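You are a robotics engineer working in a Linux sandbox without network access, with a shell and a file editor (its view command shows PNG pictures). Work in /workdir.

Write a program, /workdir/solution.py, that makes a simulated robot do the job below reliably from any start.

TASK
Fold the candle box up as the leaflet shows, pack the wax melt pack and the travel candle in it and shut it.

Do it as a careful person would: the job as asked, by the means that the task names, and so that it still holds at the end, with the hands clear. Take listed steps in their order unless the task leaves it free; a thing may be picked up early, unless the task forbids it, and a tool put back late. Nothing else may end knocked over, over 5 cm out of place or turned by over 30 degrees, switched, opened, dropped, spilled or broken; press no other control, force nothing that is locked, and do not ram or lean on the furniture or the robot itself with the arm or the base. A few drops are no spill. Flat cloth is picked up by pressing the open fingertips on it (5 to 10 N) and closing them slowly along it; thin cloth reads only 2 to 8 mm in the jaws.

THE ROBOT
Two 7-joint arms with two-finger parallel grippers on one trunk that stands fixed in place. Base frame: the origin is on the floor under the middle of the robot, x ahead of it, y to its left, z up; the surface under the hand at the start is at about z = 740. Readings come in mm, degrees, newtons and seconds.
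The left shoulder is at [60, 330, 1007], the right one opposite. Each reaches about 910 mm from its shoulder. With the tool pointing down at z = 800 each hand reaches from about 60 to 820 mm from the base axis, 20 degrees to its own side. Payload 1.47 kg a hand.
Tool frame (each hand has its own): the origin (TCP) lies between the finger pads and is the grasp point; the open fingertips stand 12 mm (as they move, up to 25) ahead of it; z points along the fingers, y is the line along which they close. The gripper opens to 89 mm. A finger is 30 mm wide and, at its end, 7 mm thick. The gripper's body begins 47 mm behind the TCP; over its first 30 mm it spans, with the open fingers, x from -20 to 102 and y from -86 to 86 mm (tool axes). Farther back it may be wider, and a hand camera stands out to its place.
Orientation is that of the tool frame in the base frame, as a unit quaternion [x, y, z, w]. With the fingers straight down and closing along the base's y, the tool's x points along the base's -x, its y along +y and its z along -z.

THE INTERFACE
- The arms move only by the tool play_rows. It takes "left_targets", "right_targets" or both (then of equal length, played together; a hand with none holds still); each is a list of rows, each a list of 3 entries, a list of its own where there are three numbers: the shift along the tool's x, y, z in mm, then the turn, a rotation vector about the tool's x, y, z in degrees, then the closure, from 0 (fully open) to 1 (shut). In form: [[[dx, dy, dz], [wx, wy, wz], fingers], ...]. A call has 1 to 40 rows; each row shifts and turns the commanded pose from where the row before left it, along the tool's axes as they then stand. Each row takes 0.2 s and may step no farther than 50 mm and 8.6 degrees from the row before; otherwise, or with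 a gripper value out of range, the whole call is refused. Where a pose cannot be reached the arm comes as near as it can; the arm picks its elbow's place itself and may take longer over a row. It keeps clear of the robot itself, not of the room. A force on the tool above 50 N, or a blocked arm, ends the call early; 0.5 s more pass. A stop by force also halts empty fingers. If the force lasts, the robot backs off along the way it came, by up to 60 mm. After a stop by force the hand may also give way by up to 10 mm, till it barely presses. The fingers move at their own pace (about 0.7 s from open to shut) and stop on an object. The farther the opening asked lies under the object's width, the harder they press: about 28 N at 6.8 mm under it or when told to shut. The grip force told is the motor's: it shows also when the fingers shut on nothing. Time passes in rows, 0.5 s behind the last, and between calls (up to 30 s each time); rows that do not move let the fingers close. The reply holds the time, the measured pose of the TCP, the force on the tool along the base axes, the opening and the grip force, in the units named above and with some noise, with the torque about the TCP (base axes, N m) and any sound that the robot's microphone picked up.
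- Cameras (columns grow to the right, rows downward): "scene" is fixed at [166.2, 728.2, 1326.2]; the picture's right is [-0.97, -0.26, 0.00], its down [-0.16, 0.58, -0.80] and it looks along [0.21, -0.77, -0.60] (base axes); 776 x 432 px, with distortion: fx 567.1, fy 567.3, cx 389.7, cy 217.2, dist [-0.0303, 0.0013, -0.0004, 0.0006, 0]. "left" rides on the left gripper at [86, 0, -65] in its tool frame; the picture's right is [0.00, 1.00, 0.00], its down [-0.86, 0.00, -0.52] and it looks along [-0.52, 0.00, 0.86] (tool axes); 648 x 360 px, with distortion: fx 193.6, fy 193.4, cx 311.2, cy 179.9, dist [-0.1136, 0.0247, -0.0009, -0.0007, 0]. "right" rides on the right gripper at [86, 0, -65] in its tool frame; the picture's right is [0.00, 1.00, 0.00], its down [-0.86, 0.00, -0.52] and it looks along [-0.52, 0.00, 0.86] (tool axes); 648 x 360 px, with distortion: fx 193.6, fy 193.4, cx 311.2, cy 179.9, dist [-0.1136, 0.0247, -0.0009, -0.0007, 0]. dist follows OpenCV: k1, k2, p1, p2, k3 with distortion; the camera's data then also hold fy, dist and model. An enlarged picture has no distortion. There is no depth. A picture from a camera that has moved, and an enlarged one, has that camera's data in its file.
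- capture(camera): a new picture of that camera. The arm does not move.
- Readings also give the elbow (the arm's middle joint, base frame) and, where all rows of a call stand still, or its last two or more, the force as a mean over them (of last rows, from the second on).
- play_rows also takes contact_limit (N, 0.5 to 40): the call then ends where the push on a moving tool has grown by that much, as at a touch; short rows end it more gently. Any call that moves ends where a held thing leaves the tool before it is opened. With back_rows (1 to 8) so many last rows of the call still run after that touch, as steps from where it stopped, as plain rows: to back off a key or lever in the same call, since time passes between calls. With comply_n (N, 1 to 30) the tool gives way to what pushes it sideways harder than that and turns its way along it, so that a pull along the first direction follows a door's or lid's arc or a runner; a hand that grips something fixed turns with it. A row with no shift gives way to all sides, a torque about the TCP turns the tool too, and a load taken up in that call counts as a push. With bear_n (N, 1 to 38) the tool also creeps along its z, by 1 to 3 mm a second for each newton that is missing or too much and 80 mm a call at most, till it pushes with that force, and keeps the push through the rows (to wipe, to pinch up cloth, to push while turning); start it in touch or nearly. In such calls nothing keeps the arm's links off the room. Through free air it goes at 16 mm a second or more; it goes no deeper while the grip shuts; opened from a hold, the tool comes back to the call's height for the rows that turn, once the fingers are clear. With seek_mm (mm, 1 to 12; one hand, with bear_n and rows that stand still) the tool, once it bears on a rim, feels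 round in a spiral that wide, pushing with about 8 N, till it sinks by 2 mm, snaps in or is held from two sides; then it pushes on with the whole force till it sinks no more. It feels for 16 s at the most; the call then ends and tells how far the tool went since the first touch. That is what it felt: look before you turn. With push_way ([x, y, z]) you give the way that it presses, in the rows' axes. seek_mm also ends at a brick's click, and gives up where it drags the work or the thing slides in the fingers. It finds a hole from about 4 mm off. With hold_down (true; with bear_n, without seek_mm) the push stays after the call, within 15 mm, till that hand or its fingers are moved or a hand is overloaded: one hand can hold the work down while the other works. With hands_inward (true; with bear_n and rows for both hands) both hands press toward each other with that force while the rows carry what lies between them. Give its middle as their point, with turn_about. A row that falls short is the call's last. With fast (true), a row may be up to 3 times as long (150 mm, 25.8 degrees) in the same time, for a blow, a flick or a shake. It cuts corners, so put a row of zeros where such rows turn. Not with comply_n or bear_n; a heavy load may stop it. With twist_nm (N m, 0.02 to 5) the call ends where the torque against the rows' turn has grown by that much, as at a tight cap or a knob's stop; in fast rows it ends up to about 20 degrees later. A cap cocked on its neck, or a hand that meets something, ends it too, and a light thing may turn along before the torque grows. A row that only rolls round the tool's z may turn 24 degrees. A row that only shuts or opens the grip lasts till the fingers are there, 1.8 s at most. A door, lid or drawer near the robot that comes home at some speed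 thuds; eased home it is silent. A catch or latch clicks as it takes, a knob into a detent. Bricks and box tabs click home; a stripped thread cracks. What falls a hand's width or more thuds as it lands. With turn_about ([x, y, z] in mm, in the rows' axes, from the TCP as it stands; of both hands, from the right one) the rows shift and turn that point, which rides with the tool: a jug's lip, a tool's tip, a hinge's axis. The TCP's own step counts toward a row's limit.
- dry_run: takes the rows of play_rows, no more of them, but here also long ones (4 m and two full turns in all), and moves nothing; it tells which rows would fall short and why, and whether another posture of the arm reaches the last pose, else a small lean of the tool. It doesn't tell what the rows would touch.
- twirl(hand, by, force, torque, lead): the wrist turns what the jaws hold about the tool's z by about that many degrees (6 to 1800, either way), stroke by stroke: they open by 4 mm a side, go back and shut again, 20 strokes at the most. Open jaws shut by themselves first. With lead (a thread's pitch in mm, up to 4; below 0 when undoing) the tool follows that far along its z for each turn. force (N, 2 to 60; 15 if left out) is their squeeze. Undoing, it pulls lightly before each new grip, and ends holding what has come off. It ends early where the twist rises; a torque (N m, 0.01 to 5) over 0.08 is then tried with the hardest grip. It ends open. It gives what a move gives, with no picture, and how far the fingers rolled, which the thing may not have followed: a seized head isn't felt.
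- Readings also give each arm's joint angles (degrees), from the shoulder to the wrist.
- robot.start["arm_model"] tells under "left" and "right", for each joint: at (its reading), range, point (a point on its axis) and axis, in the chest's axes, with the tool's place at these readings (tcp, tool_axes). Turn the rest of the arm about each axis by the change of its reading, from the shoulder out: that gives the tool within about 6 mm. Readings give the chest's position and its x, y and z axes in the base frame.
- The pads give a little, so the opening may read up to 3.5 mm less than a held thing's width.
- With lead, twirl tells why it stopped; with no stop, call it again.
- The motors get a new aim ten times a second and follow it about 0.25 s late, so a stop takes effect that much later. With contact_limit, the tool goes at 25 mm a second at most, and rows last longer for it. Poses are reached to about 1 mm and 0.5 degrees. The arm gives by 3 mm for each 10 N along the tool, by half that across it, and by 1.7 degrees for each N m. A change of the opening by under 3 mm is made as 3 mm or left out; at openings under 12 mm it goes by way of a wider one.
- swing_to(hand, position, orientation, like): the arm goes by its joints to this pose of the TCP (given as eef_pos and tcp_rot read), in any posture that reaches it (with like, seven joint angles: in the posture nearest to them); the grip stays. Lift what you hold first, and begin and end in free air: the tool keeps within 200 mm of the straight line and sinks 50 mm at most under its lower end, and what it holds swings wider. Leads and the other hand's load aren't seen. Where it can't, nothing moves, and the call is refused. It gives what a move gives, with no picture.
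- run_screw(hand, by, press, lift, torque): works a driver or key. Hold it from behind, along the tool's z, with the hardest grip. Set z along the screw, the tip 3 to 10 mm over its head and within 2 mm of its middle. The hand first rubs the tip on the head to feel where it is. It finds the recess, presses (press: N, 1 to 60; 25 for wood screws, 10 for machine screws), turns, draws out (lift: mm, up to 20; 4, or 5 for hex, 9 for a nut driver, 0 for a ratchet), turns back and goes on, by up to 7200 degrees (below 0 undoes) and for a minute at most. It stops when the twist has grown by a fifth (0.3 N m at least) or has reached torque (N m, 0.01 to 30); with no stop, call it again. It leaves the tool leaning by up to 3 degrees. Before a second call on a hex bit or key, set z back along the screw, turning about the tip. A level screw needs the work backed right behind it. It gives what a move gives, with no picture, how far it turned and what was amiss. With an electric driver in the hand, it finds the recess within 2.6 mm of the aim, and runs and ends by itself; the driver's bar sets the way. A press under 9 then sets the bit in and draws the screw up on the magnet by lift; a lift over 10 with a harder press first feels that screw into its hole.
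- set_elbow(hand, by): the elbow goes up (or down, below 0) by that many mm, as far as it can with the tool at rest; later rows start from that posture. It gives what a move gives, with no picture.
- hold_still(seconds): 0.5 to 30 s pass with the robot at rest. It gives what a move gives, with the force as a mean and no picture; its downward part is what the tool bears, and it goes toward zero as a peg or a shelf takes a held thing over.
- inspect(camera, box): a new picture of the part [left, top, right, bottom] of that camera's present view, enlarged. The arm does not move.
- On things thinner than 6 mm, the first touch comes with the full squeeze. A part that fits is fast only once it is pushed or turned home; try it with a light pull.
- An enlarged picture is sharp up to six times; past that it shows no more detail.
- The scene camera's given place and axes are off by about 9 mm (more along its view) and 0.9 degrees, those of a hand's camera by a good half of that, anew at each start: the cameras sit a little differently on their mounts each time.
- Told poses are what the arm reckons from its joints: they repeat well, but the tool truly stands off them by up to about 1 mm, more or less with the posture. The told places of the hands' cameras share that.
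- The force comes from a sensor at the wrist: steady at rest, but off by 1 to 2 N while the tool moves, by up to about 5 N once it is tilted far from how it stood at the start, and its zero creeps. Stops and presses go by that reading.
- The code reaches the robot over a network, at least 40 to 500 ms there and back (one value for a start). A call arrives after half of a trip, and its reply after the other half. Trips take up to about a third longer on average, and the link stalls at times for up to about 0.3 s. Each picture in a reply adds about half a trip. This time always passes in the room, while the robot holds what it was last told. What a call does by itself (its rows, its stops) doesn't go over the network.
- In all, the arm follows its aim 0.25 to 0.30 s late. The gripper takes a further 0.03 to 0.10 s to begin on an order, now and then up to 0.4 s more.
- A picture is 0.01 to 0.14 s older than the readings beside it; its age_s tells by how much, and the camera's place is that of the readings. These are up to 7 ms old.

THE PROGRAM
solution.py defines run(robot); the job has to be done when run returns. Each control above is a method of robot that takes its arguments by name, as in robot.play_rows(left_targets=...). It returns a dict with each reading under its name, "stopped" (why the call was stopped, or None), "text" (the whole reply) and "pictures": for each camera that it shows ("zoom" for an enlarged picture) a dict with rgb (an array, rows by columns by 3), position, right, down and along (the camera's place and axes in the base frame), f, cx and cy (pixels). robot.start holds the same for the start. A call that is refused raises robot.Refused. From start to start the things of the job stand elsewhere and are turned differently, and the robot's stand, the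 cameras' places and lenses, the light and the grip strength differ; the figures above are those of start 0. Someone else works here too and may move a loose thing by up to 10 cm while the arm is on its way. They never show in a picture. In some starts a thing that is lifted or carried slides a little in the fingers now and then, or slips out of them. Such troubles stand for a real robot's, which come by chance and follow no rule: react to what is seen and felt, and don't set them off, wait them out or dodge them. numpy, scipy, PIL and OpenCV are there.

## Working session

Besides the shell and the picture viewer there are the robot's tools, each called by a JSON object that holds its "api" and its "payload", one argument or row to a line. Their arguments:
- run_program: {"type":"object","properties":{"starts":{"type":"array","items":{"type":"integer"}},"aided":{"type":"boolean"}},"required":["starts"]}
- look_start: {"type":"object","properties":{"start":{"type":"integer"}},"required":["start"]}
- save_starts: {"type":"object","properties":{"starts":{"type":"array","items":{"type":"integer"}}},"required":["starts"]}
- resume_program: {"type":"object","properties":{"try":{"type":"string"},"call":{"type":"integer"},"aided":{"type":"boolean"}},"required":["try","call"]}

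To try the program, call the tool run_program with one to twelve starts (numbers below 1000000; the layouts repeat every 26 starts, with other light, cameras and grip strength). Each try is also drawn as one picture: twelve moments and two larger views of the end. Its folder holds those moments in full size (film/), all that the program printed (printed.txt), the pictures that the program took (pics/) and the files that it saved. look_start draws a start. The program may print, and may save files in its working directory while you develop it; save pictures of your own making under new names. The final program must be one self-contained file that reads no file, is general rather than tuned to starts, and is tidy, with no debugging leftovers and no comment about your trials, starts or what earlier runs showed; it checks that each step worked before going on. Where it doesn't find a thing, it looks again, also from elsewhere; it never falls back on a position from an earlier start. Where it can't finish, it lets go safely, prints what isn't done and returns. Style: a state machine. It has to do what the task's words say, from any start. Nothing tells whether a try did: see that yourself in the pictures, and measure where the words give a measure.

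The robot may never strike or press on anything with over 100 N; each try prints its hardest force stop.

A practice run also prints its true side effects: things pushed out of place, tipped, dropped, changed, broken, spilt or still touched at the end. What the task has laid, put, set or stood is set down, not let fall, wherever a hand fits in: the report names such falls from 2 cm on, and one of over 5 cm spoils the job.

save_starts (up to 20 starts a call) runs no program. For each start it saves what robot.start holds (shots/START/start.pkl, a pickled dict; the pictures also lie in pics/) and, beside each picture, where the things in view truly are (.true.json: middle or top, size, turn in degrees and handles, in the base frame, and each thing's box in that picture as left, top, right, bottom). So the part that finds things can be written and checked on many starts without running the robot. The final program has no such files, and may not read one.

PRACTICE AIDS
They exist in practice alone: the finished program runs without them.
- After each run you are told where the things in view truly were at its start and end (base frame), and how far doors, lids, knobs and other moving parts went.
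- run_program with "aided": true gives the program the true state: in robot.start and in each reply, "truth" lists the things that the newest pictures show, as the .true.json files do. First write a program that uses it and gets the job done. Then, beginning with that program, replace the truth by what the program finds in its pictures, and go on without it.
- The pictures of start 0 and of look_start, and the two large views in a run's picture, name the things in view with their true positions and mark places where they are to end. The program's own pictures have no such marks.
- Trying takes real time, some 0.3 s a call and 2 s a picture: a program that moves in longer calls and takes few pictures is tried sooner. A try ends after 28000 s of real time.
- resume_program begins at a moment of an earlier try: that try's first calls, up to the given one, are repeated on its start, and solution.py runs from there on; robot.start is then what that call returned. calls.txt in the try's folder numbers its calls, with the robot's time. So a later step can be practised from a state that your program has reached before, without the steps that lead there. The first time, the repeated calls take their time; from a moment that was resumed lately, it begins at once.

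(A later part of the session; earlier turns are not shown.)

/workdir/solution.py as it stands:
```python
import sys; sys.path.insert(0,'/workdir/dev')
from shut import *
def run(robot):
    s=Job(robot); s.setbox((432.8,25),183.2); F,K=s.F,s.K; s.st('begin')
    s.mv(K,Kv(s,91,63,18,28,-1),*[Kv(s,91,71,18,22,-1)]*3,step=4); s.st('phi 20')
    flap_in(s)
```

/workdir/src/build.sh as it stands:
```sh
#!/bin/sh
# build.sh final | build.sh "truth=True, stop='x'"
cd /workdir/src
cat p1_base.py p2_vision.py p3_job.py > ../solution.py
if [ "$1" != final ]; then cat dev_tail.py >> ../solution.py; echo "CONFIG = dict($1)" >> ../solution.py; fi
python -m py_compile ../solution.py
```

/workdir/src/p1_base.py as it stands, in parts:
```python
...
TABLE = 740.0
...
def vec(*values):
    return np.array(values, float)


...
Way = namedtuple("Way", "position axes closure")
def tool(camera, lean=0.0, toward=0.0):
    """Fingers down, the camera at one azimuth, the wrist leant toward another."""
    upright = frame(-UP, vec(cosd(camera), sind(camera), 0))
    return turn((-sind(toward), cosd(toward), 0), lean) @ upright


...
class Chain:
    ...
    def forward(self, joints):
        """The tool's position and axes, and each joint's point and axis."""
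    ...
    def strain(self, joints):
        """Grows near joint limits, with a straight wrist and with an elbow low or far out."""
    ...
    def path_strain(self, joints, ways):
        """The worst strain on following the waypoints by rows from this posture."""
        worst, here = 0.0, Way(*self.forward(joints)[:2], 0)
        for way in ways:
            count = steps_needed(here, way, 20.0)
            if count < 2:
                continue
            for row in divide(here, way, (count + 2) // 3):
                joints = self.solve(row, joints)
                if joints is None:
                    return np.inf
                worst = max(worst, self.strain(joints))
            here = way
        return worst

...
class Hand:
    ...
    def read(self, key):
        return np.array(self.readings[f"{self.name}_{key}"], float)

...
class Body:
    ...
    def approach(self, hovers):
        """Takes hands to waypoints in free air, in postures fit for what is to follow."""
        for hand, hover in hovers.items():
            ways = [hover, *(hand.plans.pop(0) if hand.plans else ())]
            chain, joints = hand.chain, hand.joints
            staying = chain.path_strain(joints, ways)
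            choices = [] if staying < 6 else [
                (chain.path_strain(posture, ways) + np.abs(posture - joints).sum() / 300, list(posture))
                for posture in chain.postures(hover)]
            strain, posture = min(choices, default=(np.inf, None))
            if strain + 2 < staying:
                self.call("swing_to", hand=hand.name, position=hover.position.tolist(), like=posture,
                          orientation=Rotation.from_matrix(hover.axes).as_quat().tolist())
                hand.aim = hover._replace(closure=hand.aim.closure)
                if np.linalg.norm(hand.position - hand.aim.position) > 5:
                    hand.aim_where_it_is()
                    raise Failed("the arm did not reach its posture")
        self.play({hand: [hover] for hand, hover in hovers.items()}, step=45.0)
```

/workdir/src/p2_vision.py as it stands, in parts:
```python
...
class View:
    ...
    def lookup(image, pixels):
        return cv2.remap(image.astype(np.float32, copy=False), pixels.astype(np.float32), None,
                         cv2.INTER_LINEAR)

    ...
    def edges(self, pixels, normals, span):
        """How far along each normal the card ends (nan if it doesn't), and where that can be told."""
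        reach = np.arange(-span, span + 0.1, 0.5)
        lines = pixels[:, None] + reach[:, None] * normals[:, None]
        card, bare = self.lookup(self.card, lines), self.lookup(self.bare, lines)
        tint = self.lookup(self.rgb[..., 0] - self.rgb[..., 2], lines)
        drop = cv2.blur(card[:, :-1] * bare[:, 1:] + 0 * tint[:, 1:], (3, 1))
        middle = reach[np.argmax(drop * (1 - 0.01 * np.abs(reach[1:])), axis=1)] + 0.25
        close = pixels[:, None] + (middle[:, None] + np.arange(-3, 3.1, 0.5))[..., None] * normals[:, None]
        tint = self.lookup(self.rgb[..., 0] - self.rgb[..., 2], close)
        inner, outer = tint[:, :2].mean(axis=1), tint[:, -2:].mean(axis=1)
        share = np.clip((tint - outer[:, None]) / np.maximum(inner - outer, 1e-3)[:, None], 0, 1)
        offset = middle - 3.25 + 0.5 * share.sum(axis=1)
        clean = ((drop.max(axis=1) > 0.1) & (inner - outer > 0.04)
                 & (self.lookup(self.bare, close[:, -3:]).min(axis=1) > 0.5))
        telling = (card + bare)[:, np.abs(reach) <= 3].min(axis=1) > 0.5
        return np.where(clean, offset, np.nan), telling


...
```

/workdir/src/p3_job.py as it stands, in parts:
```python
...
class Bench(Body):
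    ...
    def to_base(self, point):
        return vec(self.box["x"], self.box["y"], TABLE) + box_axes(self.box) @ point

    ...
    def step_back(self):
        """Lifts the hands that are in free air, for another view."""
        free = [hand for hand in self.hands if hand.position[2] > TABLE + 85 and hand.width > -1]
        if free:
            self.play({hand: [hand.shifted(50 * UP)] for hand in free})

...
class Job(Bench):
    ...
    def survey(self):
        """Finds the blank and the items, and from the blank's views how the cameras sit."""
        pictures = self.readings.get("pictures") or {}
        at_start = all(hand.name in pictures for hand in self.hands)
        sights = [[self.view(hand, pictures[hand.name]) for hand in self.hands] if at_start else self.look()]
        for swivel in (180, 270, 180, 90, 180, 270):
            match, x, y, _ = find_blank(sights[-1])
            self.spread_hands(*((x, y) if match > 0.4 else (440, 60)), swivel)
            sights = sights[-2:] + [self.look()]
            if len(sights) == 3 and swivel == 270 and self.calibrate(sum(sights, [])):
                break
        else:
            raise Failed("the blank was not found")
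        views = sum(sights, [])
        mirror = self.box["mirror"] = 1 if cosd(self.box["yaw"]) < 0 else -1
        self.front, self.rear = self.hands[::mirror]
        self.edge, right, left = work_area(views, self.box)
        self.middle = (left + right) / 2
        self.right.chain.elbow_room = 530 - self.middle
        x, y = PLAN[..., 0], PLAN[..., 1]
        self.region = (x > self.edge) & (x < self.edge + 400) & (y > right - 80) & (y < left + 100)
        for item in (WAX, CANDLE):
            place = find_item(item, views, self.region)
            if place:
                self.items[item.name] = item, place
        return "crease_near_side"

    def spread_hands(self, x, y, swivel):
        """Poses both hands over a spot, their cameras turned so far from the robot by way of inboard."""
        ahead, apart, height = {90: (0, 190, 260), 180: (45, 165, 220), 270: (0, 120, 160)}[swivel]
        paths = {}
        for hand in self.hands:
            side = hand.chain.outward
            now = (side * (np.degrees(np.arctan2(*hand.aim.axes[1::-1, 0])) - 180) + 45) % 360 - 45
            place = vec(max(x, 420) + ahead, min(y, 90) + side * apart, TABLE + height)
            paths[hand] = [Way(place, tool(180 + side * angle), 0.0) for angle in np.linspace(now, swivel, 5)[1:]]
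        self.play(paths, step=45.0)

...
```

```bash
cd /workdir; sed -n 361,700p src/p3_job.py
```

```text
            self.move(hand, *(ear(side, angle, 0) for angle in np.linspace(142, 80, 9)[1:]),
                      *[ear(side, 80, 24)] * 3, ear(side, 80, 24, 90))
        self.rise(110, holder)

    # -- leaflet, steps 4 and 5: the front wall, rolled in over the ears

    def fold_front_wall(self):
        """Raises the front flap with a finger, rolls it over the ears and presses its tabs home."""
        front, rear = self.front, self.rear
        gripping, x = tool(90, 18, 90), -33

        def wall(lift, width, out=0):
            return self.way((FLOOR_X + out, 12, 9.6 + lift), gripping, width)

        def finger(x, y, z, lean, side, back=0.0):
            return self.way((x, y, z), tool(180, lean, -90), 0, (0, side, tip_depth(0) - back))

        def heading(angle):
            return vec(-cosd(angle), sind(angle))

        def raising(angle, shift):
            point = (vec(shift - FLOOR_Y, HALF) + 87.3 * heading(angle) + HALF * heading(angle - 90)
                     - 15 * heading(max(angle, 60)))
            return finger(np.interp(angle, (45, 85), (20, x)), *point, np.interp(angle, (60, 90), (30, 15)), 13, 8.5)

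        def rolling(angle, radius, *tool_point):
            point = (vec(-63, 40.3) + WALL_TOP * heading(min(angle, 140)) + radius * heading(angle)
                     + HALF * heading(angle - 90))
            return finger(x, *point, *tool_point)
        self.approach({front: finger(20, -170, 90, 30, 6.5), rear: wall(100, 30, 5)})
        self.locate()
        self.move(rear, wall(100, 30, 5), wall(45, 30, 5), wall(28, 30, 5), wall(14, 30, 4), wall(0, 30, 4))
        self.pinch(rear, wall(0, 0))
        self.box["near"] = 88.0
        self.locate()
        grip = rear.aim

        def lifted(height):
            return grip._replace(position=grip.position + height * UP)
        self.move(rear, lifted(58), step=15)
        self.check_pinch(rear)
        self.move(front, finger(20, -170, 30, 30, 6.5))
        self.move(front, raising(22, -28), raising(22, -7), step=8)
        self.play({rear: [lifted(height) for height in (40, 20, 0, -7, -7)],
                   front: [raising(22, shift) for shift in (-6, -3, 1, 1, 1)]}, step=8)
        self.move(front, *(raising(angle, 1) for angle in np.linspace(22, 90, 18)[1:]))
        self.move(front, *(rolling(angle, 27, np.interp(angle, (110, 170), (15, 0)), 6.5)
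                           for angle in range(110, 181, 10)), step=3)
        self.move(front, rolling(184, 22, 0, -6.5),
                  *(rolling(angle, radius, 0, -6.5) for angle, radius in ((195, 24), (210, 27), (225, 31), (233, 35))),
                  step=2.5)
        self.move(front, *(rolling(angle, radius, 0, -13, 8.5)
                           for angle, radius in ((245, 25), (258, 25), (270, 25), (282, 26))), step=2)
        self.move(front, *[finger(x, -50, 4.5, 0, 0)] * 3, step=3)
        self.bear(front, 13, self.along(0, -1, 0))
        self.bear(front, 32, self.along(0, -0.35, -1), 2.4, stay=True)
        self.move(rear, *[rear.shifted(width=26)] * 3, rear.shifted(75 * UP, 26))
        self.box.update({"front": 90.0, "top": 60.0, "inner": 118.0, "near": 88.0, "far": 88.0,
                         "near front ear": 90.0, "far front ear": 90.0})
        self.box["x"], self.box["y"] = self.to_base((0, self.tip(front)[1] + 44, 0))[:2]
        self.locate()
        pressing = tool(90, 33, 0)
        self.approach({rear: self.way((70, -40, 110), pressing, 0)})
        self.move(rear, *(self.way((52, FRONT_MIDDLE, z), pressing, 0) for z in (85, 65, 52)))
        heard = ""
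        for force in (20, 32):
            heard += self.bear(rear, force, -UP)["text"]
        height = self.tip(rear)[2]
        self.move(rear, rear.shifted(50 * UP), step=12)
        self.move(front, front.shifted(self.along(0, 12, 18)), step=4)
        self.rise(130, front, rear)
        self.require("click" in heard or height < 45, "the inner wall's tabs did not click home")
        self.box.update(top=88.0, inner=92.0)
        return "crease_lid"

    # -- leaflet, steps 6 and 7: the back wall, the wings and the flap

    def crease_lid(self):
        """Tips the box forward by its front wall, so that the other hand can pinch the lid's parts."""
        front, rear = self.front, self.rear
        foot, rest = (0, -65, 0), 50

        def tipped(way, tilt):
            return self.pivoted(way, foot, X, tilt)

        def wall(width, tilt=0, lift=0):
            return tipped(self.way((20, FRONT_MIDDLE, 16 + lift), tool(180), width), tilt)

        def wing(side, width, tilt, back, fold=0, away=0, lead=0):
            hinge, along, normal = lid_frame(back)
            across = cosd(fold) * side * X + sind(fold) * normal
            shaft = cosd(10) * along + sind(10) * across
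            point = hinge + side * LID_X * X + 80 * along + 22 * across + away * shaft + lead * (normal + along / 3)
            return tipped(self.way(point, frame(-shaft, across), width), tilt)

        def flap(width, tilt, back, fold=0, away=0):
            hinge, along, normal = lid_frame(back)
            shaft = cosd(fold) * along + sind(fold) * normal
            return tipped(self.way(hinge + LID * along + (8 + away) * shaft, frame(-shaft, -X), width), tilt)

        def together(*stations):
            moments = np.vstack([np.linspace(a, b, 7)[1:] for a, b in zip(stations, stations[1:])])
            self.play({front: [wall(0, tilt) for tilt, _, _ in moments],
                       rear: [wing(-1, 0, tilt, back, lead=lead) for tilt, back, lead in moments]})

        def roll(side):
            self.move(rear, *(wing(side, 0, 20, rest, fold) for fold in np.linspace(0, 106, 16)[1:]))
            self.wait(2)
            self.check_pinch(rear)
            self.move(rear, *(wing(side, 0, 20, rest, fold) for fold in np.linspace(106, 58, 8)[1:]),
                      *[wing(side, 30, 20, rest, 58)] * 3, wing(side, 30, 20, rest, 58, 90))
        self.approach({rear: self.way((0, 200, 220), tool(90), 60)})
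        self.approach({front: wall(34, 0, 110)})
        self.locate()
        self.move(front, *(wall(34, 0, lift) for lift in (60, 36, 24, 12, 0)))
        self.pinch(front, front.aim, 9.4)
        self.box.update(self.work_place(95))
        self.move(front, *divide(front.aim, wall(0), 5), *(wall(0, tilt) for tilt in range(5, 46, 5)))
        self.approach({rear: wing(-1, 60, 45, 0, 0, 90)})
        self.move(rear, wing(-1, 60, 45, 0, 0, 10), step=20)
        self.move(rear, *[wing(-1, 0, 45, 0)] * 3)
        self.check_pinch(rear)
        together((45, 0, 0), (25, 20, 5), (5, 55, 7), (5, 92, 7))
        self.wait(3)
        together((5, 92, 7), (20, rest, 0))
        roll(-1)
        self.move(rear, wing(-1, 60, 20, rest, 90, 90), *(wing(1, 60, 20, rest, fold, 90) for fold in (90, 45, 0)))
        self.move(rear, wing(1, 60, 20, rest, 0, 10), step=20)
        self.move(rear, *[wing(1, 0, 20, rest)] * 3)
        self.check_pinch(rear)
        roll(1)
        self.move(rear, wing(1, 60, 20, rest, 90, 90), flap(60, 20, rest, 0, 55))
        self.move(rear, flap(60, 20, rest, 0, 10), step=20)
        self.move(rear, *[flap(0, 20, rest)] * 3)
        self.check_pinch(rear)
        tilts = np.linspace(20, 0, 6)[1:]
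        self.play({front: [wall(0, tilt) for tilt in tilts], rear: [flap(0, tilt, rest, 20 - tilt) for tilt in tilts]})
        self.move(front, *[wall(34)] * 3, wall(34, 0, 60), self.way((20, -220, 150), tool(180), 34))
        self.move(rear, *(flap(0, 0, *pair) for pair in np.linspace((rest, 20), (18, 100), 14)))
        self.wait(2)
        self.check_pinch(rear)
        self.move(rear, *(flap(0, 0, *pair) for pair in np.linspace((18, 100), (rest, 54), 9)),
                  *[flap(40, 0, rest, 54)] * 3, flap(40, 0, rest, 54, 70))
        self.rise(260, rear)
        self.box.update({"back": 48.0, "lid": 12.0, "near wing": 59.0, "far wing": 59.0, "flap": 54.0})
        self.locate(back=10, lid=10)
        return "pack_wax"

    # -- packing

    def pack_wax(self):
        self.pack(WAX)
        return "pack_candle"

    def pack_candle(self):
        self.pack(CANDLE)
        return "tuck_wings"

    def seek(self, item, views):
        place = find_item(item, views, self.region)
        for _ in range(2):
            if not place:
                self.step_back()
                place = find_item(item, self.look(), self.region)
        if not place:
            raise Failed(f"the {item.name} was not found")
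        self.items[item.name] = item, place
        return place

    def pack(self, item):
        """Carries an item, low over the table and round the raised lid, to its slot."""
        place = self.items[item.name][1] if item.name in self.items else self.seek(item, self.look())
        hand = self.left if place["y"] > self.box["y"] else self.right
        other = self.right if hand is self.left else self.left
        firm, slack, wide, low, carry = item.width - 4, item.width + 6, 80, 8, 57

        def at(spot, height, camera, width):
            return self.way((*spot, height), tool(camera), width, (0, 0, tip_depth(item.width)))

        def grasp_of(place):
            spot = self.to_box(vec(place["x"], place["y"], TABLE))[:2]
            across = self.box["mirror"] * (place["yaw"] - self.box["yaw"]) + 90
            camera = item.camera + (across - item.camera + 90) % 180 - 90 if item is WAX else item.camera
            return spot, camera
        spot, camera = grasp_of(place)
        aside = (0, -220, 200) if other is self.front else (0, 270, 230)
        self.approach({other: self.way(aside, tool(np.sign(aside[1]) * 90), 60)})
        self.approach({hand: at(spot, 220, camera, wide)})
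        self.locate()
        for _ in range(3):
            self.move(hand, at(spot, 90, camera, wide))
            before, (spot, camera) = spot, grasp_of(self.seek(item, self.look(hand)))
            if np.linalg.norm(spot - before) < 15:
                break
        self.move(hand, *(at(spot, height, camera, wide) for height in (70, 45, 30, 18, low)))
        self.move(hand, *[at(spot, low, camera, firm)] * 4)
        self.move(hand, at(spot, carry, camera, firm), step=13)
        self.require(abs(hand.width - item.width) < 2.5, f"the {item.name} is not in the fingers")
        self.move(hand, at((min(spot[0], -185), spot[1]), carry, camera, firm),
                  at((-180, 5), carry, item.camera, firm), at(item.slot, carry, item.camera, firm))
        self.require(abs(hand.width - item.width) < 2.5, f"the {item.name} slipped out")
        self.move(hand, at(item.slot, 22, item.camera, firm), step=15)
        self.move(hand, at(item.slot, low - 1, item.camera, firm), contact_limit=3, step=3)
        self.move(hand, *[hand.shifted(width=slack)] * 3)
        self.move(hand, at(item.slot, 90, item.camera, slack), step=20)
        self.move(hand, at(item.slot, 200, item.camera, slack))

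    # -- leaflet, step 8: shutting

    def on_lid(self, back, lid, squeeze, lean, gap=-1.0):
        """The rear hand with one finger on the lid's back and the other beside the far wing."""
        point = lid_point(back, lid, 15 + squeeze, 86, -HALF - gap)
        return self.pad_way(point, turn(X, -lean) @ tool(90, 15, 180), 80, X, -PAD_HALF_WIDTH)

    def tuck_wings(self):
        """Swings the lid over and holds both wings in while they enter between the sides."""
        front, rear = self.front, self.rear
        holding = turn(X, 35) @ tool(180)

        def at_wing(opening, x, inward=20, along=76):
            return self.way(lid_point(90, 90 - opening, x, along, inward), turn(X, 15) @ tool(180, 25, 0), 0,
                            (PAD_HALF_WIDTH, 0, tip_depth(0)))

        def behind(y, z):
            way = self.on_lid(self.box["back"], self.box["lid"], -19, 50, 25)
            return way._replace(position=way.position + self.along(0, y, z))
        self.approach({rear: self.way((0, 270, 230), tool(90), 80)})
        self.approach({front: self.way((45, -58, 130), holding, 0), rear: behind(110, 90)})
        self.locate(back=8, lid=8)
        self.hold(front, (45, -57), holding, 10, 46)
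        self.locate()
        back, lid = self.box["back"], self.box["lid"]
        self.move(rear, behind(70, 20), behind(0, 0))
        self.move(rear, self.on_lid(back, lid, -19, 50, 0), step=8)
        self.move(rear, *(self.on_lid(angle, lid, -19, lean, 0) for angle, lean in np.linspace((back, 50), (92, 44), 14)),
                  *(self.on_lid(92, angle, -19, 44, 0) for angle in np.linspace(lid, 38, 7)), self.on_lid(92, 38, -19, 44))
        self.move(front, self.way((60, -80, 65), holding, 0), self.way((125, -80, 80), holding, 0))
        self.rise(90, front)
        self.move(front, at_wing(52, 105), at_wing(52, 94), at_wing(52, 83))
        self.play({rear: [self.on_lid(92, 38, squeeze, 44) for squeeze in (-12, -6, 0, 4, 4)],
                   front: [at_wing(52, 62.5 - squeeze) for squeeze in (-12, -6, 0, 4, 4)]}, step=3)
        openings = np.linspace(46, 26, 9)
        self.play({rear: [self.on_lid(91, 89 - opening, 4, min(44, opening + 2)) for opening in openings],
                   front: [at_wing(opening, 58.5) for opening in openings]}, step=4)
        self.play({rear: [self.on_lid(91, 63, -15, 28)], front: [at_wing(26, 80)]}, step=4)
        self.move(front, at_wing(26, 110), at_wing(26, 110, -70, 130))
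        self.move(rear, self.on_lid(91, 63, -18, 28), *[self.on_lid(91, 71, -18, 22)] * 3, step=4)
        self.move(rear, rear.shifted(self.along(-10, 40, 50)))
        self.box.update({"back": 91.0, "lid": 71.0, "near wing": 86.0, "far wing": 86.0})
        return "tuck_flap"

    def tuck_flap(self):
        """Pushes the box against a fingertip on the flap's face, which then takes the flap down inside."""
        front, rear = self.front, self.rear
        edge = (-PAD_HALF_WIDTH, 0, tip_depth(0))

        def at_flap(y, z):
            return self.way((0, y, z), tool(-90, 8, 90), 0, edge)

        def at_back(y, z=36):
            return self.way((0, y, z), tool(90, 30, 90), 0, edge)
        self.approach({front: at_flap(-100, 150), rear: at_back(120, 130)})
        self.locate(lid=8)
        self.play({rear: [at_back(110, 110), at_back(85)], front: [at_flap(-100, 130), at_flap(-64, 105)]})
        self.move(rear, at_back(61), step=4)
        self.move(front, at_flap(-63, 74), step=8)
        self.play({front: [at_flap(-63, z) for z in (68, 64, 60, 60)], rear: [at_back(y) for y in (57, 50, 41, 41)]},
                  step=2)
        self.bear(rear, 11, self.along(0, -1, 0), 1.6, stay=True)
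        self.move(front, at_flap(-63, 42), at_flap(-63, 42), step=1.5)
        flap, back = self.tip(front, edge[0])[1], self.tip(rear, edge[0])[1]
        self.play({front: [at_flap(flap - 4, 44), at_flap(flap - 14, 48)], rear: [at_back(back + 12), at_back(back + 25)]},
                  step=4)
        self.rise(130, front, rear)
        self.box["x"], self.box["y"] = self.to_base((0, back - 65, 0))[:2]
        self.box.update(back=87.0, lid=86.0, flap=90.0)
        return "press_lid"

    def press_lid(self):
        front = self.front
        self.approach({front: self.way((0, -45, 130), tool(-90), 0)})
        self.locate(lid=6)
        self.move(front, *(self.way((0, -38, z), tool(-90), 0) for z in (90, 70, 60)))
        self.move(front, self.way((0, -38, 44), tool(-90), 0), step=3)
        self.bear(front, 12, -UP, 4)
        self.rise(140, front)
        self.box.update(back=87.0, lid=91.0)
        self.locate(lid=4)
        return "done"


class Rehearsal(Job):
    """Goes through a state without the robot, to learn the waypoints that follow each approach."""

    def __init__(self, job):
        vars(self).update(copy.deepcopy(vars(job), {id(job.robot): None, id(job.cameras): None}))
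        self.job = job

    def plan(self, state):
        for hand in self.hands:
            hand.plans = [[]]
        getattr(self, state)()
        for hand, real in zip(self.hands, self.job.hands):
            real.plans = hand.plans[1:]

    def play(self, paths, step=None, **options):
        for hand, ways in paths.items():
            hand.plans[-1] += ways
            hand.aim = ways[-1]
            self.readings[hand.name + "_eef_pos"] = hand.aim.position
            self.readings[hand.name + "_tcp_rot"] = Rotation.from_matrix(hand.aim.axes).as_quat()
        return {"text": ""}

    def approach(self, hovers):
        for hand, hover in hovers.items():
            hand.plans.append([])
            self.move(hand, hover)

    def feel(self, hand, way_at, depth, *_):
        return depth

    def seek(self, item, views):
        return self.items[item.name][1] if item.name in self.items else self.box

    def skip(self, *_, **__):
        return []

    wait = require = look = locate = skip


def run(robot):
    Job(robot).run()
```

```bash
cd /workdir; cat src/dev_tail.py; cat src/fake.py
```

```text
# ============================================================================ DEV HARNESS
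import pickle, time, os, traceback
np.set_printoptions(precision=1, suppress=True, linewidth=250)
SHORT = {'left side':'LS','right side':'RS','left front ear':'LFE','right front ear':'RFE','left back ear':'LBE','right back ear':'RBE','front wall':'FW','wall top':'WT','inner wall':'IW','back wall':'BW','lid':'LID','left lid wing':'LW','right lid wing':'RW','lid flap':'FL'}
def hinge_of(name, m):
    near, far = ('right', 'left') if m > 0 else ('left', 'right')
    n = name.replace(near, 'near').replace(far, 'far').replace(' side', '').replace('lid wing', 'wing').replace('lid flap', 'flap')
    return {'front wall': 'front', 'wall top': 'top', 'inner wall': 'inner', 'back wall': 'back'}.get(n, n)
class Dev(Job):
    TRUTH = False; STOP = None
    def __init__(s, robot):
        s.lines = []; s.n = 0; s.truth = {}; s.shown = {}; s.state = '-'; s.t0 = time.time(); s.shots = []; s.nlook = 0
        for t in robot.start.get('truth') or []: s.truth[t['name']] = t
        Job.__init__(s, robot)
    def log(s, *a):
        s.lines.append(re.sub(r'\. ', ' ', re.sub(r'\[ +', '[', re.sub(r' +', ' ', ' '.join(str(x) for x in a)))).replace('.]', ']'))
        open('log.txt', 'w').write('\n'.join(s.lines) + '\n')
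    def call(s, control, **k):
        s.n += 1
        try: r = Job.call(s, control, **k)
        except Failed as e: s.log('#%d' % s.n, control, 'REFUSED', e); s.n -= 1; raise
        s.cur = {t['name']: t for t in r.get('truth') or []}; s.truth.update(s.cur)
        if control == 'capture':
            s.shots.append({a: b for a, b in s.readings.items() if a not in ('pictures', 'arm_model')} | {'picture': r['pictures'][k['camera']], 'camera': k['camera']})
            return r
        out = []
        for name, v in s.cur.items():
            if 'now' in v and name[11:] in SHORT:
                key = SHORT[name[11:]]
                if abs(v['now'] - s.shown.get(key, 0)) >= 1.5: out.append('%s=%.0f' % (key, v['now'])); s.shown[key] = v['now']
        fs = bs = ''
        if 'mirror' in s.box:
            b = s.cur.get('candle box')
            if b:
                v = np.r_[s.to_box(vec(*b['centre'])) - (0, 0, 1.3), (b['yaw'] - s.box['yaw'] + 180) % 360 - 180, b['tilt']]
                if np.abs(v).max() > 1.6: bs = 'box%s' % v.round().astype(int)
            for h in (s.front, s.rear):
                if np.linalg.norm(h.force) > 1.5: fs += ' %s%s@%s' % ('F' if h is s.front else 'K', s.push(h), s.tip(h).round().astype(int))
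                if 1 < h.width < 12 or (h.width > 12 and h.read('gripper_force') > 3): fs += ' w%.1f' % h.width
        extra = [l[:170] for l in r['text'].split('\n') if any(w in l for w in ('leant', 'sound', 'heard', 'click', 'short', 'stopped', 'itself'))]
        who = ''.join('F' if h is s.front else 'K' for h in s.hands if h.name + '_targets' in k or k.get('hand') == h.name)
        what = {'play_rows': 'bear' if 'bear_n' in k else '', 'hold_still': 'wait', 'swing_to': 'swing'}[control]
        line = [f for f in traceback.extract_stack() if f.name in STATES or f.name in ('fold_side', 'fold_ears', 'pack', 'lift_far_edge', 'let_go')]
        s.log('#%d t%.0f' % (s.n, r['t']), 'L%d' % line[-1].lineno if line else '', who + what, fs, ' '.join(out), bs, '; '.join(extra))
        return r
    def true_box(s):
        t = s.truth; c = t.get('candle box')
        if not c: return None
        b = dict(s.box); m = b.get('mirror', 1)
        for name, v in t.items():
            if 'now' in v and name[11:] in SHORT: b[hinge_of(name[11:], m)] = v['now']
        yaw, o = c['yaw'], vec(*c['centre'][:2]); P, Q = [(0, 0)], [o]
        L = {'left side': (-69, 0), 'right side': (69, 0), 'front wall': (0, -64), 'back wall': (0, 64)}
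        if abs(b['back']) < 4 and abs(b['lid']) < 4: L.update({'lid': (0, 103), 'lid flap': (0, 221)})
        for k, p in L.items():
            if 'candle box ' + k in s.fresh: P.append(p); Q.append(s.fresh['candle box ' + k]['pivot'][:2])
        b['rise'] = 0.
        if s.state == 'crease_near_side' and c['tilt'] > 0:
            b['rise'] = float(np.degrees(np.arcsin((c['centre'][2] - 741.3) / 69))); b['near'] = 0.
        P, Q = np.array(P, float), np.array(Q, float); P[:, 0] = m * 69 + (P[:, 0] - m * 69) * cosd(b['rise'])
        if len(P) >= 4:
            H = (P - P.mean(0)).T @ (Q - Q.mean(0)); yaw = np.degrees(np.arctan2(H[0, 1] - H[1, 0], H[0, 0] + H[1, 1]))
        o = Q.mean(0) - turn(UP, yaw)[:2, :2] @ P.mean(0)
        b.update(x=o[0], y=o[1], yaw=yaw); return b
    def look(s, *hands):
        s.shots = []; before = dict(s.box); views = Job.look(s, *hands); s.fresh = {}
        for shot in s.shots: s.fresh.update({t['name']: t for t in shot.get('truth') or []})
        s.nlook += 1
        pickle.dump(dict(shots=s.shots, state=s.state, box=before, loose=getattr(s, 'loose', None), true=s.true_box(), truth=s.truth, call=s.n,
                         cams={h.name: (c.error.copy(), c.white) for h, c in s.cameras.items()}), open('look_%03d.pkl' % s.nlook, 'wb'))
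        return views
    def compare(s, tag, keys=()):
        t = s.true_box()
        if t is None: return s.log(tag, vec(s.box['x'], s.box['y'], s.box['yaw']), {k: round(s.box[k]) for k in keys})
        d = box_axes(s.box).T @ (s.box['x'] - t['x'], s.box['y'] - t['y'], 0)
        s.log(tag, vec(d[0], d[1], (s.box['yaw'] - t['yaw'] + 180) % 360 - 180), ' '.join('%s %.0f/%.0f' % (k, s.box[k], t[k]) for k in keys))
    def locate(s, **loose):
        s.loose = loose
        if not s.TRUTH:
            views = Job.locate(s, **loose); s.compare('  loc%d' % s.nlook, loose); s.loose = None; return views
        prior = dict(s.box); s.step_back, keep = (lambda: (_ for _ in ()).throw(Failed('unsure'))), s.step_back
        got = []; s.look = lambda *h: got.append(Dev.look(s, *h)) or got[-1]
        try: Job.locate(s, **loose); s.compare('  shadow%d' % s.nlook, loose)
        except Failed: s.log('  shadow%d unsure' % s.nlook)
        del s.look, s.step_back; s.loose = None
        t = s.true_box(); s.box = prior; s.box.update({k: t[k] for k in ('x', 'y', 'yaw', *loose)})
        return got[-1]
    def calibrate(s, views):
        ok = Job.calibrate(s, views); s.compare('calib %s' % ok); s.log(*(c.error for c in s.cameras.values())); return ok
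    def seek(s, item, views):
        t = s.truth.get(item.name)
        try: p = Job.seek(s, item, views)
        except Failed:
            if not s.TRUTH: raise
            p = None
        if t:
            t = s.truth[item.name]; s.log('  seek', item.name, p and vec(p['x'] - t['centre'][0], p['y'] - t['centre'][1], (p['yaw'] - t['yaw'] + 90) % 180 - 90))
            if s.TRUTH: p = dict(x=t['centre'][0], y=t['centre'][1], z=TABLE, yaw=t['yaw'])
        return p
    def save(s):
        pickle.dump(dict(box=s.box, items={k: v[1] for k, v in s.items.items()}, edge=s.edge, middle=s.middle, region=s.region, room=s.right.chain.elbow_room, model={k: s.robot.start.get(k) for k in ('arm_model',)},
                         cams={h.name: (c.error, c.white) for h, c in s.cameras.items()}, aims={h.name: tuple(h.aim) for h in s.hands}, state=s.state, n=s.n, truth=s.truth, shown=s.shown), open('state_%03d.pkl' % s.n, 'wb'))
    def restore(s, d):
        s.box, s.edge, s.middle, s.region, s.right.chain.elbow_room, s.n = d['box'], d['edge'], d['middle'], d['region'], d['room'], d['n']
        s.items = {i.name: (i, d['items'][i.name]) for i in (WAX, CANDLE) if i.name in d['items']}
        s.front, s.rear = s.hands[::s.box['mirror']]; s.truth = d['truth'] | s.truth; s.shown = d['shown']; s.saved = d['cams']
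        for h in s.hands: h.aim = Way(*d['aims'][h.name])
    def view(s, hand, picture):
        if hand not in s.cameras and hasattr(s, 'saved'):
            c = s.cameras[hand] = Camera(picture); c.error, c.white = s.saved[hand.name]
        return Job.view(s, hand, picture)
STATES = [k for k, f in vars(Job).items() if callable(f) and f.__code__.co_argcount == 1 and k not in ('run',)]
def wrap(name):
    def f(s):
        if s.STOP == name: s.log('STOP'); s.state = name; s.save(); return 'done'
        s.state = name; s.log('==', name, '#%d t%.0f real%.0f' % (s.n, s.readings['t'], time.time() - s.t0)); s.save()
        try: return getattr(Job, name)(s)
        except Failed as e: s.log('FAILED', e); raise
    return f
for _k in STATES: setattr(Dev, _k, wrap(_k))
def run(robot):
    Dev.TRUTH, Dev.STOP, Dev.TRIES = CONFIG.get('truth', False), CONFIG.get('stop'), CONFIG.get('tries', 3)
    state = 'survey'
    if 'resume' in CONFIG:
        d = pickle.load(open(CONFIG['resume'], 'rb')); robot.start.update(d['model']); state = CONFIG.get('state', d['state'])
    s = Dev(robot); s.log('wall clock', time.strftime('%H:%M:%S', time.gmtime()))
    if 'resume' in CONFIG: s.restore(d)
    try: s.run(state)
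    except Exception: s.log(traceback.format_exc()); raise
    finally: s.log('end real%.0f' % (time.time() - s.t0), time.strftime('%H:%M:%S', time.gmtime()), 'edge', s.edge, s.middle, s.shown)
"kinematic-only robot: checks reach, strain and code paths for the layouts"
import sys,pickle,json,glob,os
os.makedirs('/tmp/fake',exist_ok=True); os.chdir('/tmp/fake')
exec(open('/workdir/src/p1_base.py').read()+open('/workdir/src/p2_vision.py').read()+open('/workdir/src/p3_job.py').read())
import traceback
OFF=len((open('/workdir/src/p1_base.py').read()+open('/workdir/src/p2_vision.py').read()).split('\n'))-1
np.set_printoptions(precision=0,suppress=True,linewidth=200)
tp=pickle.load(open('/workdir/dev/trueposes.pkl','rb'))
EDGE=[200,250,250,300,300,250,300,200,300,250,200,250,200,250,300,300,350,350,250,200,300,300,300,250,350,250]
class Fake:
    class Refused(Exception): pass
    def __init__(s,n):
        s.start=pickle.load(open(f'/workdir/shots/{n}/start.pkl','rb')); s.ch={h:Chain(s.start,h) for h in('left','right')}
        s.q={h:np.array(s.start[h+'_joint angles']) for h in s.ch}; s.w={h:88.8 for h in s.ch}; s.t=0; s.cmd={h:s.ch[h].forward(s.q[h])[:2] for h in s.ch}; s.notes={}; s.seg={h:[['start',0,[],0]] for h in s.ch}
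    def reply(s,text=''):
        r=dict(stopped=None,text=text+'click',t=s.t)
        for h in s.ch:
            p,R,_,_=s.ch[h].forward(s.q[h]); r[h+'_eef_pos']=p; r[h+'_tcp_rot']=Rotation.from_matrix(R).as_quat(); r[h+'_joint angles']=s.q[h]; r[h+'_grip_width']=s.w[h]
        return r
    def note(s,h,v):
        f=[f for f in traceback.extract_stack() if f.name in ST][-1]; k=(f.name,h[0]); s.notes[k]=max(s.notes.get(k,(0,)),(round(v),f.lineno,str(s.q[h])))
    def play_rows(s,**k):
        for h in s.ch:
            rows=k.get(h+'_targets',[]); assert len(rows)<=40
            for d,w,g in rows:
                assert np.linalg.norm(d)<=50 and (np.linalg.norm(w)<=8.6 or np.linalg.norm(w[:2])<.02 and np.linalg.norm(d)<.02),(d,w)
                p,R=s.cmd[h]; s.cmd[h]=(p+R@d,R@Rotation.from_rotvec(w,degrees=True).as_matrix()); s.w[h]=88.8*(1-g)
                q=s.ch[h].solve(Way(*s.cmd[h],0),s.q[h])
                if q is None: s.note(h,9999)
                else:
                    s.seg[h][-1][2].append(Way(*s.cmd[h],0)); s.seg[h][-1][3]=max(s.seg[h][-1][3],s.ch[h].strain(q))
                    s.q[h]=q; v=s.ch[h].strain(q)
                    if v>8: s.note(h,v)
            if rows: n=len(rows)
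        s.t+=.2*n+.8; return s.reply()
    def hold_still(s,seconds): s.t+=seconds+.3; return s.reply()
    def swing_to(s,hand,position,orientation,like):
        s.q[hand]=np.array(like); s.cmd[hand]=(np.array(position),Rotation.from_quat(orientation).as_matrix()); s.t+=7; s.sw.append([f for f in traceback.extract_stack() if f.name in ST][-1].name+hand[0].upper()); return s.reply()
ST=[k for k,f in vars(Job).items() if callable(f) and f.__code__.co_argcount==1]
import time
class J(Job):
    TRIES=1
    def approach(s,plans):
        Job.approach(s,plans); f=[f for f in traceback.extract_stack() if f.name in ST][-1]
        for h in plans: s.robot.seg[h.name].append([f.name,traceback.extract_stack()[-2].lineno-OFF,[h.aim],0])
    def locate(s,**k): return []
    def look(s,*h): return []
    def require(s,*a): pass
    def push(s,h): return vec(0,0,-50)
    def feel(s,hand,way_at,depth,*a): s.move(hand,way_at(depth)); return depth
    def seek(s,item,v): return s.items[item.name][1]
    def survey(s):
        c,yaw=tp[s.n]; s.box.update(x=c[0],y=c[1],yaw=yaw); m=s.box['mirror']=1 if cosd(yaw)<0 else -1
        for sw in(180,270): s.spread_hands(c[0],c[1],sw)
        s.front,s.rear=s.hands[::m]; T={}
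        for f in glob.glob(f'/workdir/shots/{s.n}/pics/*.true.json'):
            j=json.load(open(f))
            for t in (j if isinstance(j,list) else j.get('things',j.get('truth',[]))): T[t['name']]=t
        ry={0:86,17:-14,22:-14,11:36,20:36}.get(s.n) or T['yellow t-shirt']['centre'][1]-350; mid=ry-24
        s.right.chain.elbow_room=s.robot.ch['right'].elbow_room=530-mid; s.edge=EDGE[s.n]; s.middle=mid
        for it in(WAX,CANDLE): t=T[it.name]; s.items[it.name]=it,dict(x=t['centre'][0],y=t['centre'][1],z=740,yaw=t['yaw'])
        return 'crease_near_side'
def find_item(*a,**k): return None
Hand.width=property(lambda s: float(s.read('grip_width'))+(4 if 45<s.read('grip_width')<51 else 0))
for n in map(int,sys.argv[1:]):
    r=Fake(n); r.sw=[]; j=J(r); j.n=n; j.run(); print(n,'t=%.0f'%r.t,'x%.0f'%j.box['x'],' '.join(r.sw))
    for h in r.seg:
        for name,line,ws,v in r.seg[h]:
            if v>12:
                ch=r.ch[h]; best=min([(ch.path_strain(q,ws[::3]),str(q)) for q in ch.postures(ws[0])],default=(9999,''))
                print('   ',h[0],name,line,'%.0f best %.0f'%(v,best[0]),best[1],r.notes.get((name,h[0]),(0,0,0))[2])
```

```bash
cd /workdir/src; python - <<'E'
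import re
p='p1_base.py'; s=open(p).read()
s=s.replace('''        """The worst strain on following the waypoints by rows from this posture."""
        worst, here = 0.0, Way(*self.forward(joints)[:2], 0)
        for way in ways:
''','''        """The worst strain on following the waypoints by rows, from this posture at the first."""
        worst, here = self.strain(joints), ways[0]
        for way in ways[1:]:
''')
s=s.replace("staying = chain.path_strain(joints, ways)","staying = chain.path_strain(joints, [hand.aim, *ways])")
open(p,'w').write(s)
p='p3_job.py'; s=open(p).read()
a=s.index('    def spread_hands'); b=s.index('    def calibrate')
s=s[:a]+'''    def spread_hands(self, x, y, swivel):
        """Poses both hands over a spot, their cameras turned so far from the robot by way of inboard."""
        ahead, apart, height = {90: (0, 190, 260), 175: (45, 165, 220), 270: (0, 120, 160)}[swivel]
        self.approach({hand: Way(vec(max(x, 420) + ahead, min(y, 90) + side * apart, TABLE + height),
                                 tool(180 + side * swivel), 0.0)
                       for hand, side in zip(self.hands, (1, -1))})

'''+s[b:]
s=s.replace("for swivel in (180, 270, 180, 90, 180, 270):","for swivel in (175, 270, 175, 90, 175, 270):")
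s=s.replace('''        self.approach({other: self.way(aside, tool(np.sign(aside[1]) * 90), 60)})
''','''        self.approach({other: other.aim._replace(position=self.to_base(aside))})
''')
s=s.replace(" and hand.width > -1]","]")
open(p,'w').write(s)
p='p2_vision.py'; s=open(p).read()
s=s.replace('''        tint = self.lookup(self.rgb[..., 0] - self.rgb[..., 2], lines)
        drop = cv2.blur(card[:, :-1] * bare[:, 1:] + 0 * tint[:, 1:], (3, 1))
''','''        drop = cv2.blur(card[:, :-1] * bare[:, 1:], (3, 1))
''')
open(p,'w').write(s)
p='fake.py'; s=open(p).read()
s=s.replace("in(180,270)","in(175,270)")
open(p,'w').write(s)
E
cd /workdir; (time python src/fake.py 0 1 2 3 4 5 6 7 8 9 10 11 12 > /tmp/f1.txt 2>&1) 2>&1 | grep real & python src/fake.py 13 14 15 16 17 18 19 20 21 22 23 24 25 > /tmp/f2.txt 2>&1; wait; cat /tmp/f1.txt /tmp/f2.txt | grep -v "folded, packed" | cut -c1-200
```

```text
real	0m33.243s
0 t=490 x352 fold_near_sideL crease_far_sideL fold_front_wallR crease_lidR crease_lidR tuck_wingsR tuck_wingsL tuck_flapL
1 t=506 x395 fold_near_sideL crease_far_sideL fold_front_earsR fold_front_wallR crease_lidR crease_lidR pack_candleR tuck_wingsR tuck_wingsL tuck_wingsR tuck_flapL
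    l crease_near_side 222 15 best 0 [-29. -36.  63. 149.  39.  57.  92.] 0
    l fold_near_side 312 13 best 15 [ -1. -73.  70. 176.  70.  44.  89.] [ -1. -73.  70. 176.  70.  44.  89.]
    r crease_far_side 274 13 best 13 [ 32.  53.  10.  57.  11.  94. 128.] [ 37.  59.   3.  38.   7.  94. 131.]
    r fold_far_side 312 14 best 13 [ 34.  67.  10.  30.  10. 106. 131.] [ 35.  69.   7.  42.  12.  93. 127.]
2 t=473 x401 fold_near_sideR fold_front_wallL crease_lidL pack_waxR tuck_flapR
3 t=463 x440 fold_near_sideL fold_front_wallR crease_lidR tuck_wingsR
4 t=475 x440 fold_near_sideR fold_front_earsR fold_front_wallL crease_lidR tuck_wingsR
5 t=497 x440 fold_near_sideL crease_far_sideL crease_far_sideR fold_front_earsR fold_front_wallR crease_lidR crease_lidR tuck_wingsR tuck_wingsL
    r fold_far_side 312 20 best 9999  [ 31.  72.   2.  26.  15. 108. 124.]
6 t=464 x440 fold_near_sideL fold_front_wallR crease_lidR tuck_wingsR
7 t=506 x382 surveyL fold_near_sideL crease_far_sideL fold_front_wallR crease_lidR crease_lidR pack_candleR tuck_wingsR tuck_wingsL tuck_wingsR tuck_flapL
8 t=476 x440 fold_near_sideL fold_front_wallR crease_lidL crease_lidR tuck_wingsR tuck_wingsL
Traceback (most recent call last):
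  File "/workdir/src/fake.py", line 66, in <module>
    r=Fake(n); r.sw=[]; j=J(r); j.n=n; j.run(); print(n,'t=%.0f'%r.t,'x%.0f'%j.box['x'],' '.join(r.sw))
                                       ~~~~~^^
  File "<string>", line 831, in run
  File "/workdir/src/fake.py", line 59, in survey
    ry={0:86,17:-14,22:-14,11:36,20:36}.get(s.n) or T['yellow t-shirt']['centre'][1]-350; mid=ry-24
                                                    ~^^^^^^^^^^^^^^^^^^
KeyError: 'yellow t-shirt'
13 t=500 x384 fold_near_sideL fold_front_earsR fold_front_wallR crease_lidR crease_lidR pack_candleR tuck_wingsR tuck_wingsL tuck_wingsR tuck_flapL
    r crease_far_side 274 13 best 13 [ 32.  53.  10.  57.  11.  94. 128.] 0
    r fold_far_side 312 14 best 13 [ 34.  67.  10.  31.  10. 106. 131.] [ 37.  69.   1.  42.  17.  94. 125.]
14 t=493 x440 fold_near_sideL crease_far_sideL fold_front_wallR crease_lidR crease_lidR tuck_wingsR tuck_wingsL tuck_wingsR tuck_flapL
    r fold_far_side 312 22 best 9999  [ 31.  54.  11.  50.  -2.  90. 117.]
15 t=466 x440 fold_near_sideL fold_front_wallR tuck_wingsR tuck_wingsL
16 t=477 x480 fold_near_sideL fold_front_earsR fold_front_wallR crease_lidR tuck_wingsR tuck_wingsL
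17 t=476 x480 fold_near_sideL fold_front_earsR fold_front_wallR crease_lidR tuck_wingsR tuck_wingsL
    r crease_far_side 274 18 best 9999  [ 27.  73.  -5.  27.  18. 108. 115.]
    r fold_far_side 312 19 best 9999  [ 30.  70.  -9.  31.  21. 106. 116.]
18 t=513 x403 surveyL fold_near_sideL crease_far_sideL fold_front_earsR fold_front_wallR crease_lidR crease_lidR pack_waxR pack_candleR tuck_wingsR tuck_wingsL tuck_flapL
    r fold_far_side 312 16 best 9999  [ 30.  60.  17.  46.   5.  98. 131.]
19 t=501 x370 crease_near_sideL fold_near_sideL crease_far_sideL fold_front_wallR crease_lidR crease_lidR pack_waxR tuck_wingsR tuck_wingsL tuck_flapL
    l tuck_wings 584 1012 best 14 [-27. -39.  45. 160.  71.  67. -29.] [ -4. -64.  53. 179.  87.  64. -18.]
20 t=487 x440 fold_near_sideR fold_front_earsL fold_front_wallL crease_lidR pack_waxR pack_candleR tuck_wingsR
    l fold_far_side 312 19 best 9999  [ 23.  62.  16.  42.   2. 102. 124.]
21 t=465 x440 fold_near_sideL fold_front_earsR fold_front_wallR tuck_wingsR
    r fold_far_side 312 13 best 12 [ 27.  64.   1.  34.  13. 108. 119.] [ 34.  68. -15.  44.  26.  97. 112.]
22 t=473 x440 fold_near_sideL fold_front_earsR fold_front_wallR tuck_wingsR tuck_wingsL
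    r crease_far_side 274 13 best 13 [ 21.  52.  11.  57.   6.  97. 120.] 0
    r fold_far_side 312 14 best 13 [ 25.  67.  11.  29.   6. 110. 122.] [ 30.  68.  -4.  42.  17.  97. 115.]
23 t=480 x409 fold_near_sideL crease_far_sideL fold_front_wallR crease_lidL tuck_wingsR tuck_wingsL
24 t=482 x480 fold_front_earsR fold_front_wallR crease_lidR pack_candleL tuck_wingsR tuck_wingsL tuck_wingsR
    r pack_wax 544 15 best 11 [ 27.  32.  -9.  71.   5.  77. -41.] [ 28.  71.  20.  31. -19.  80. -47.]
25 t=474 x397 fold_near_sideR fold_front_wallL crease_lidL tuck_wingsR tuck_flapR
```

```bash
cd /workdir; src/build.sh "truth=True, stop='crease_near_side', tries=1"
```

```text
(no output)
```

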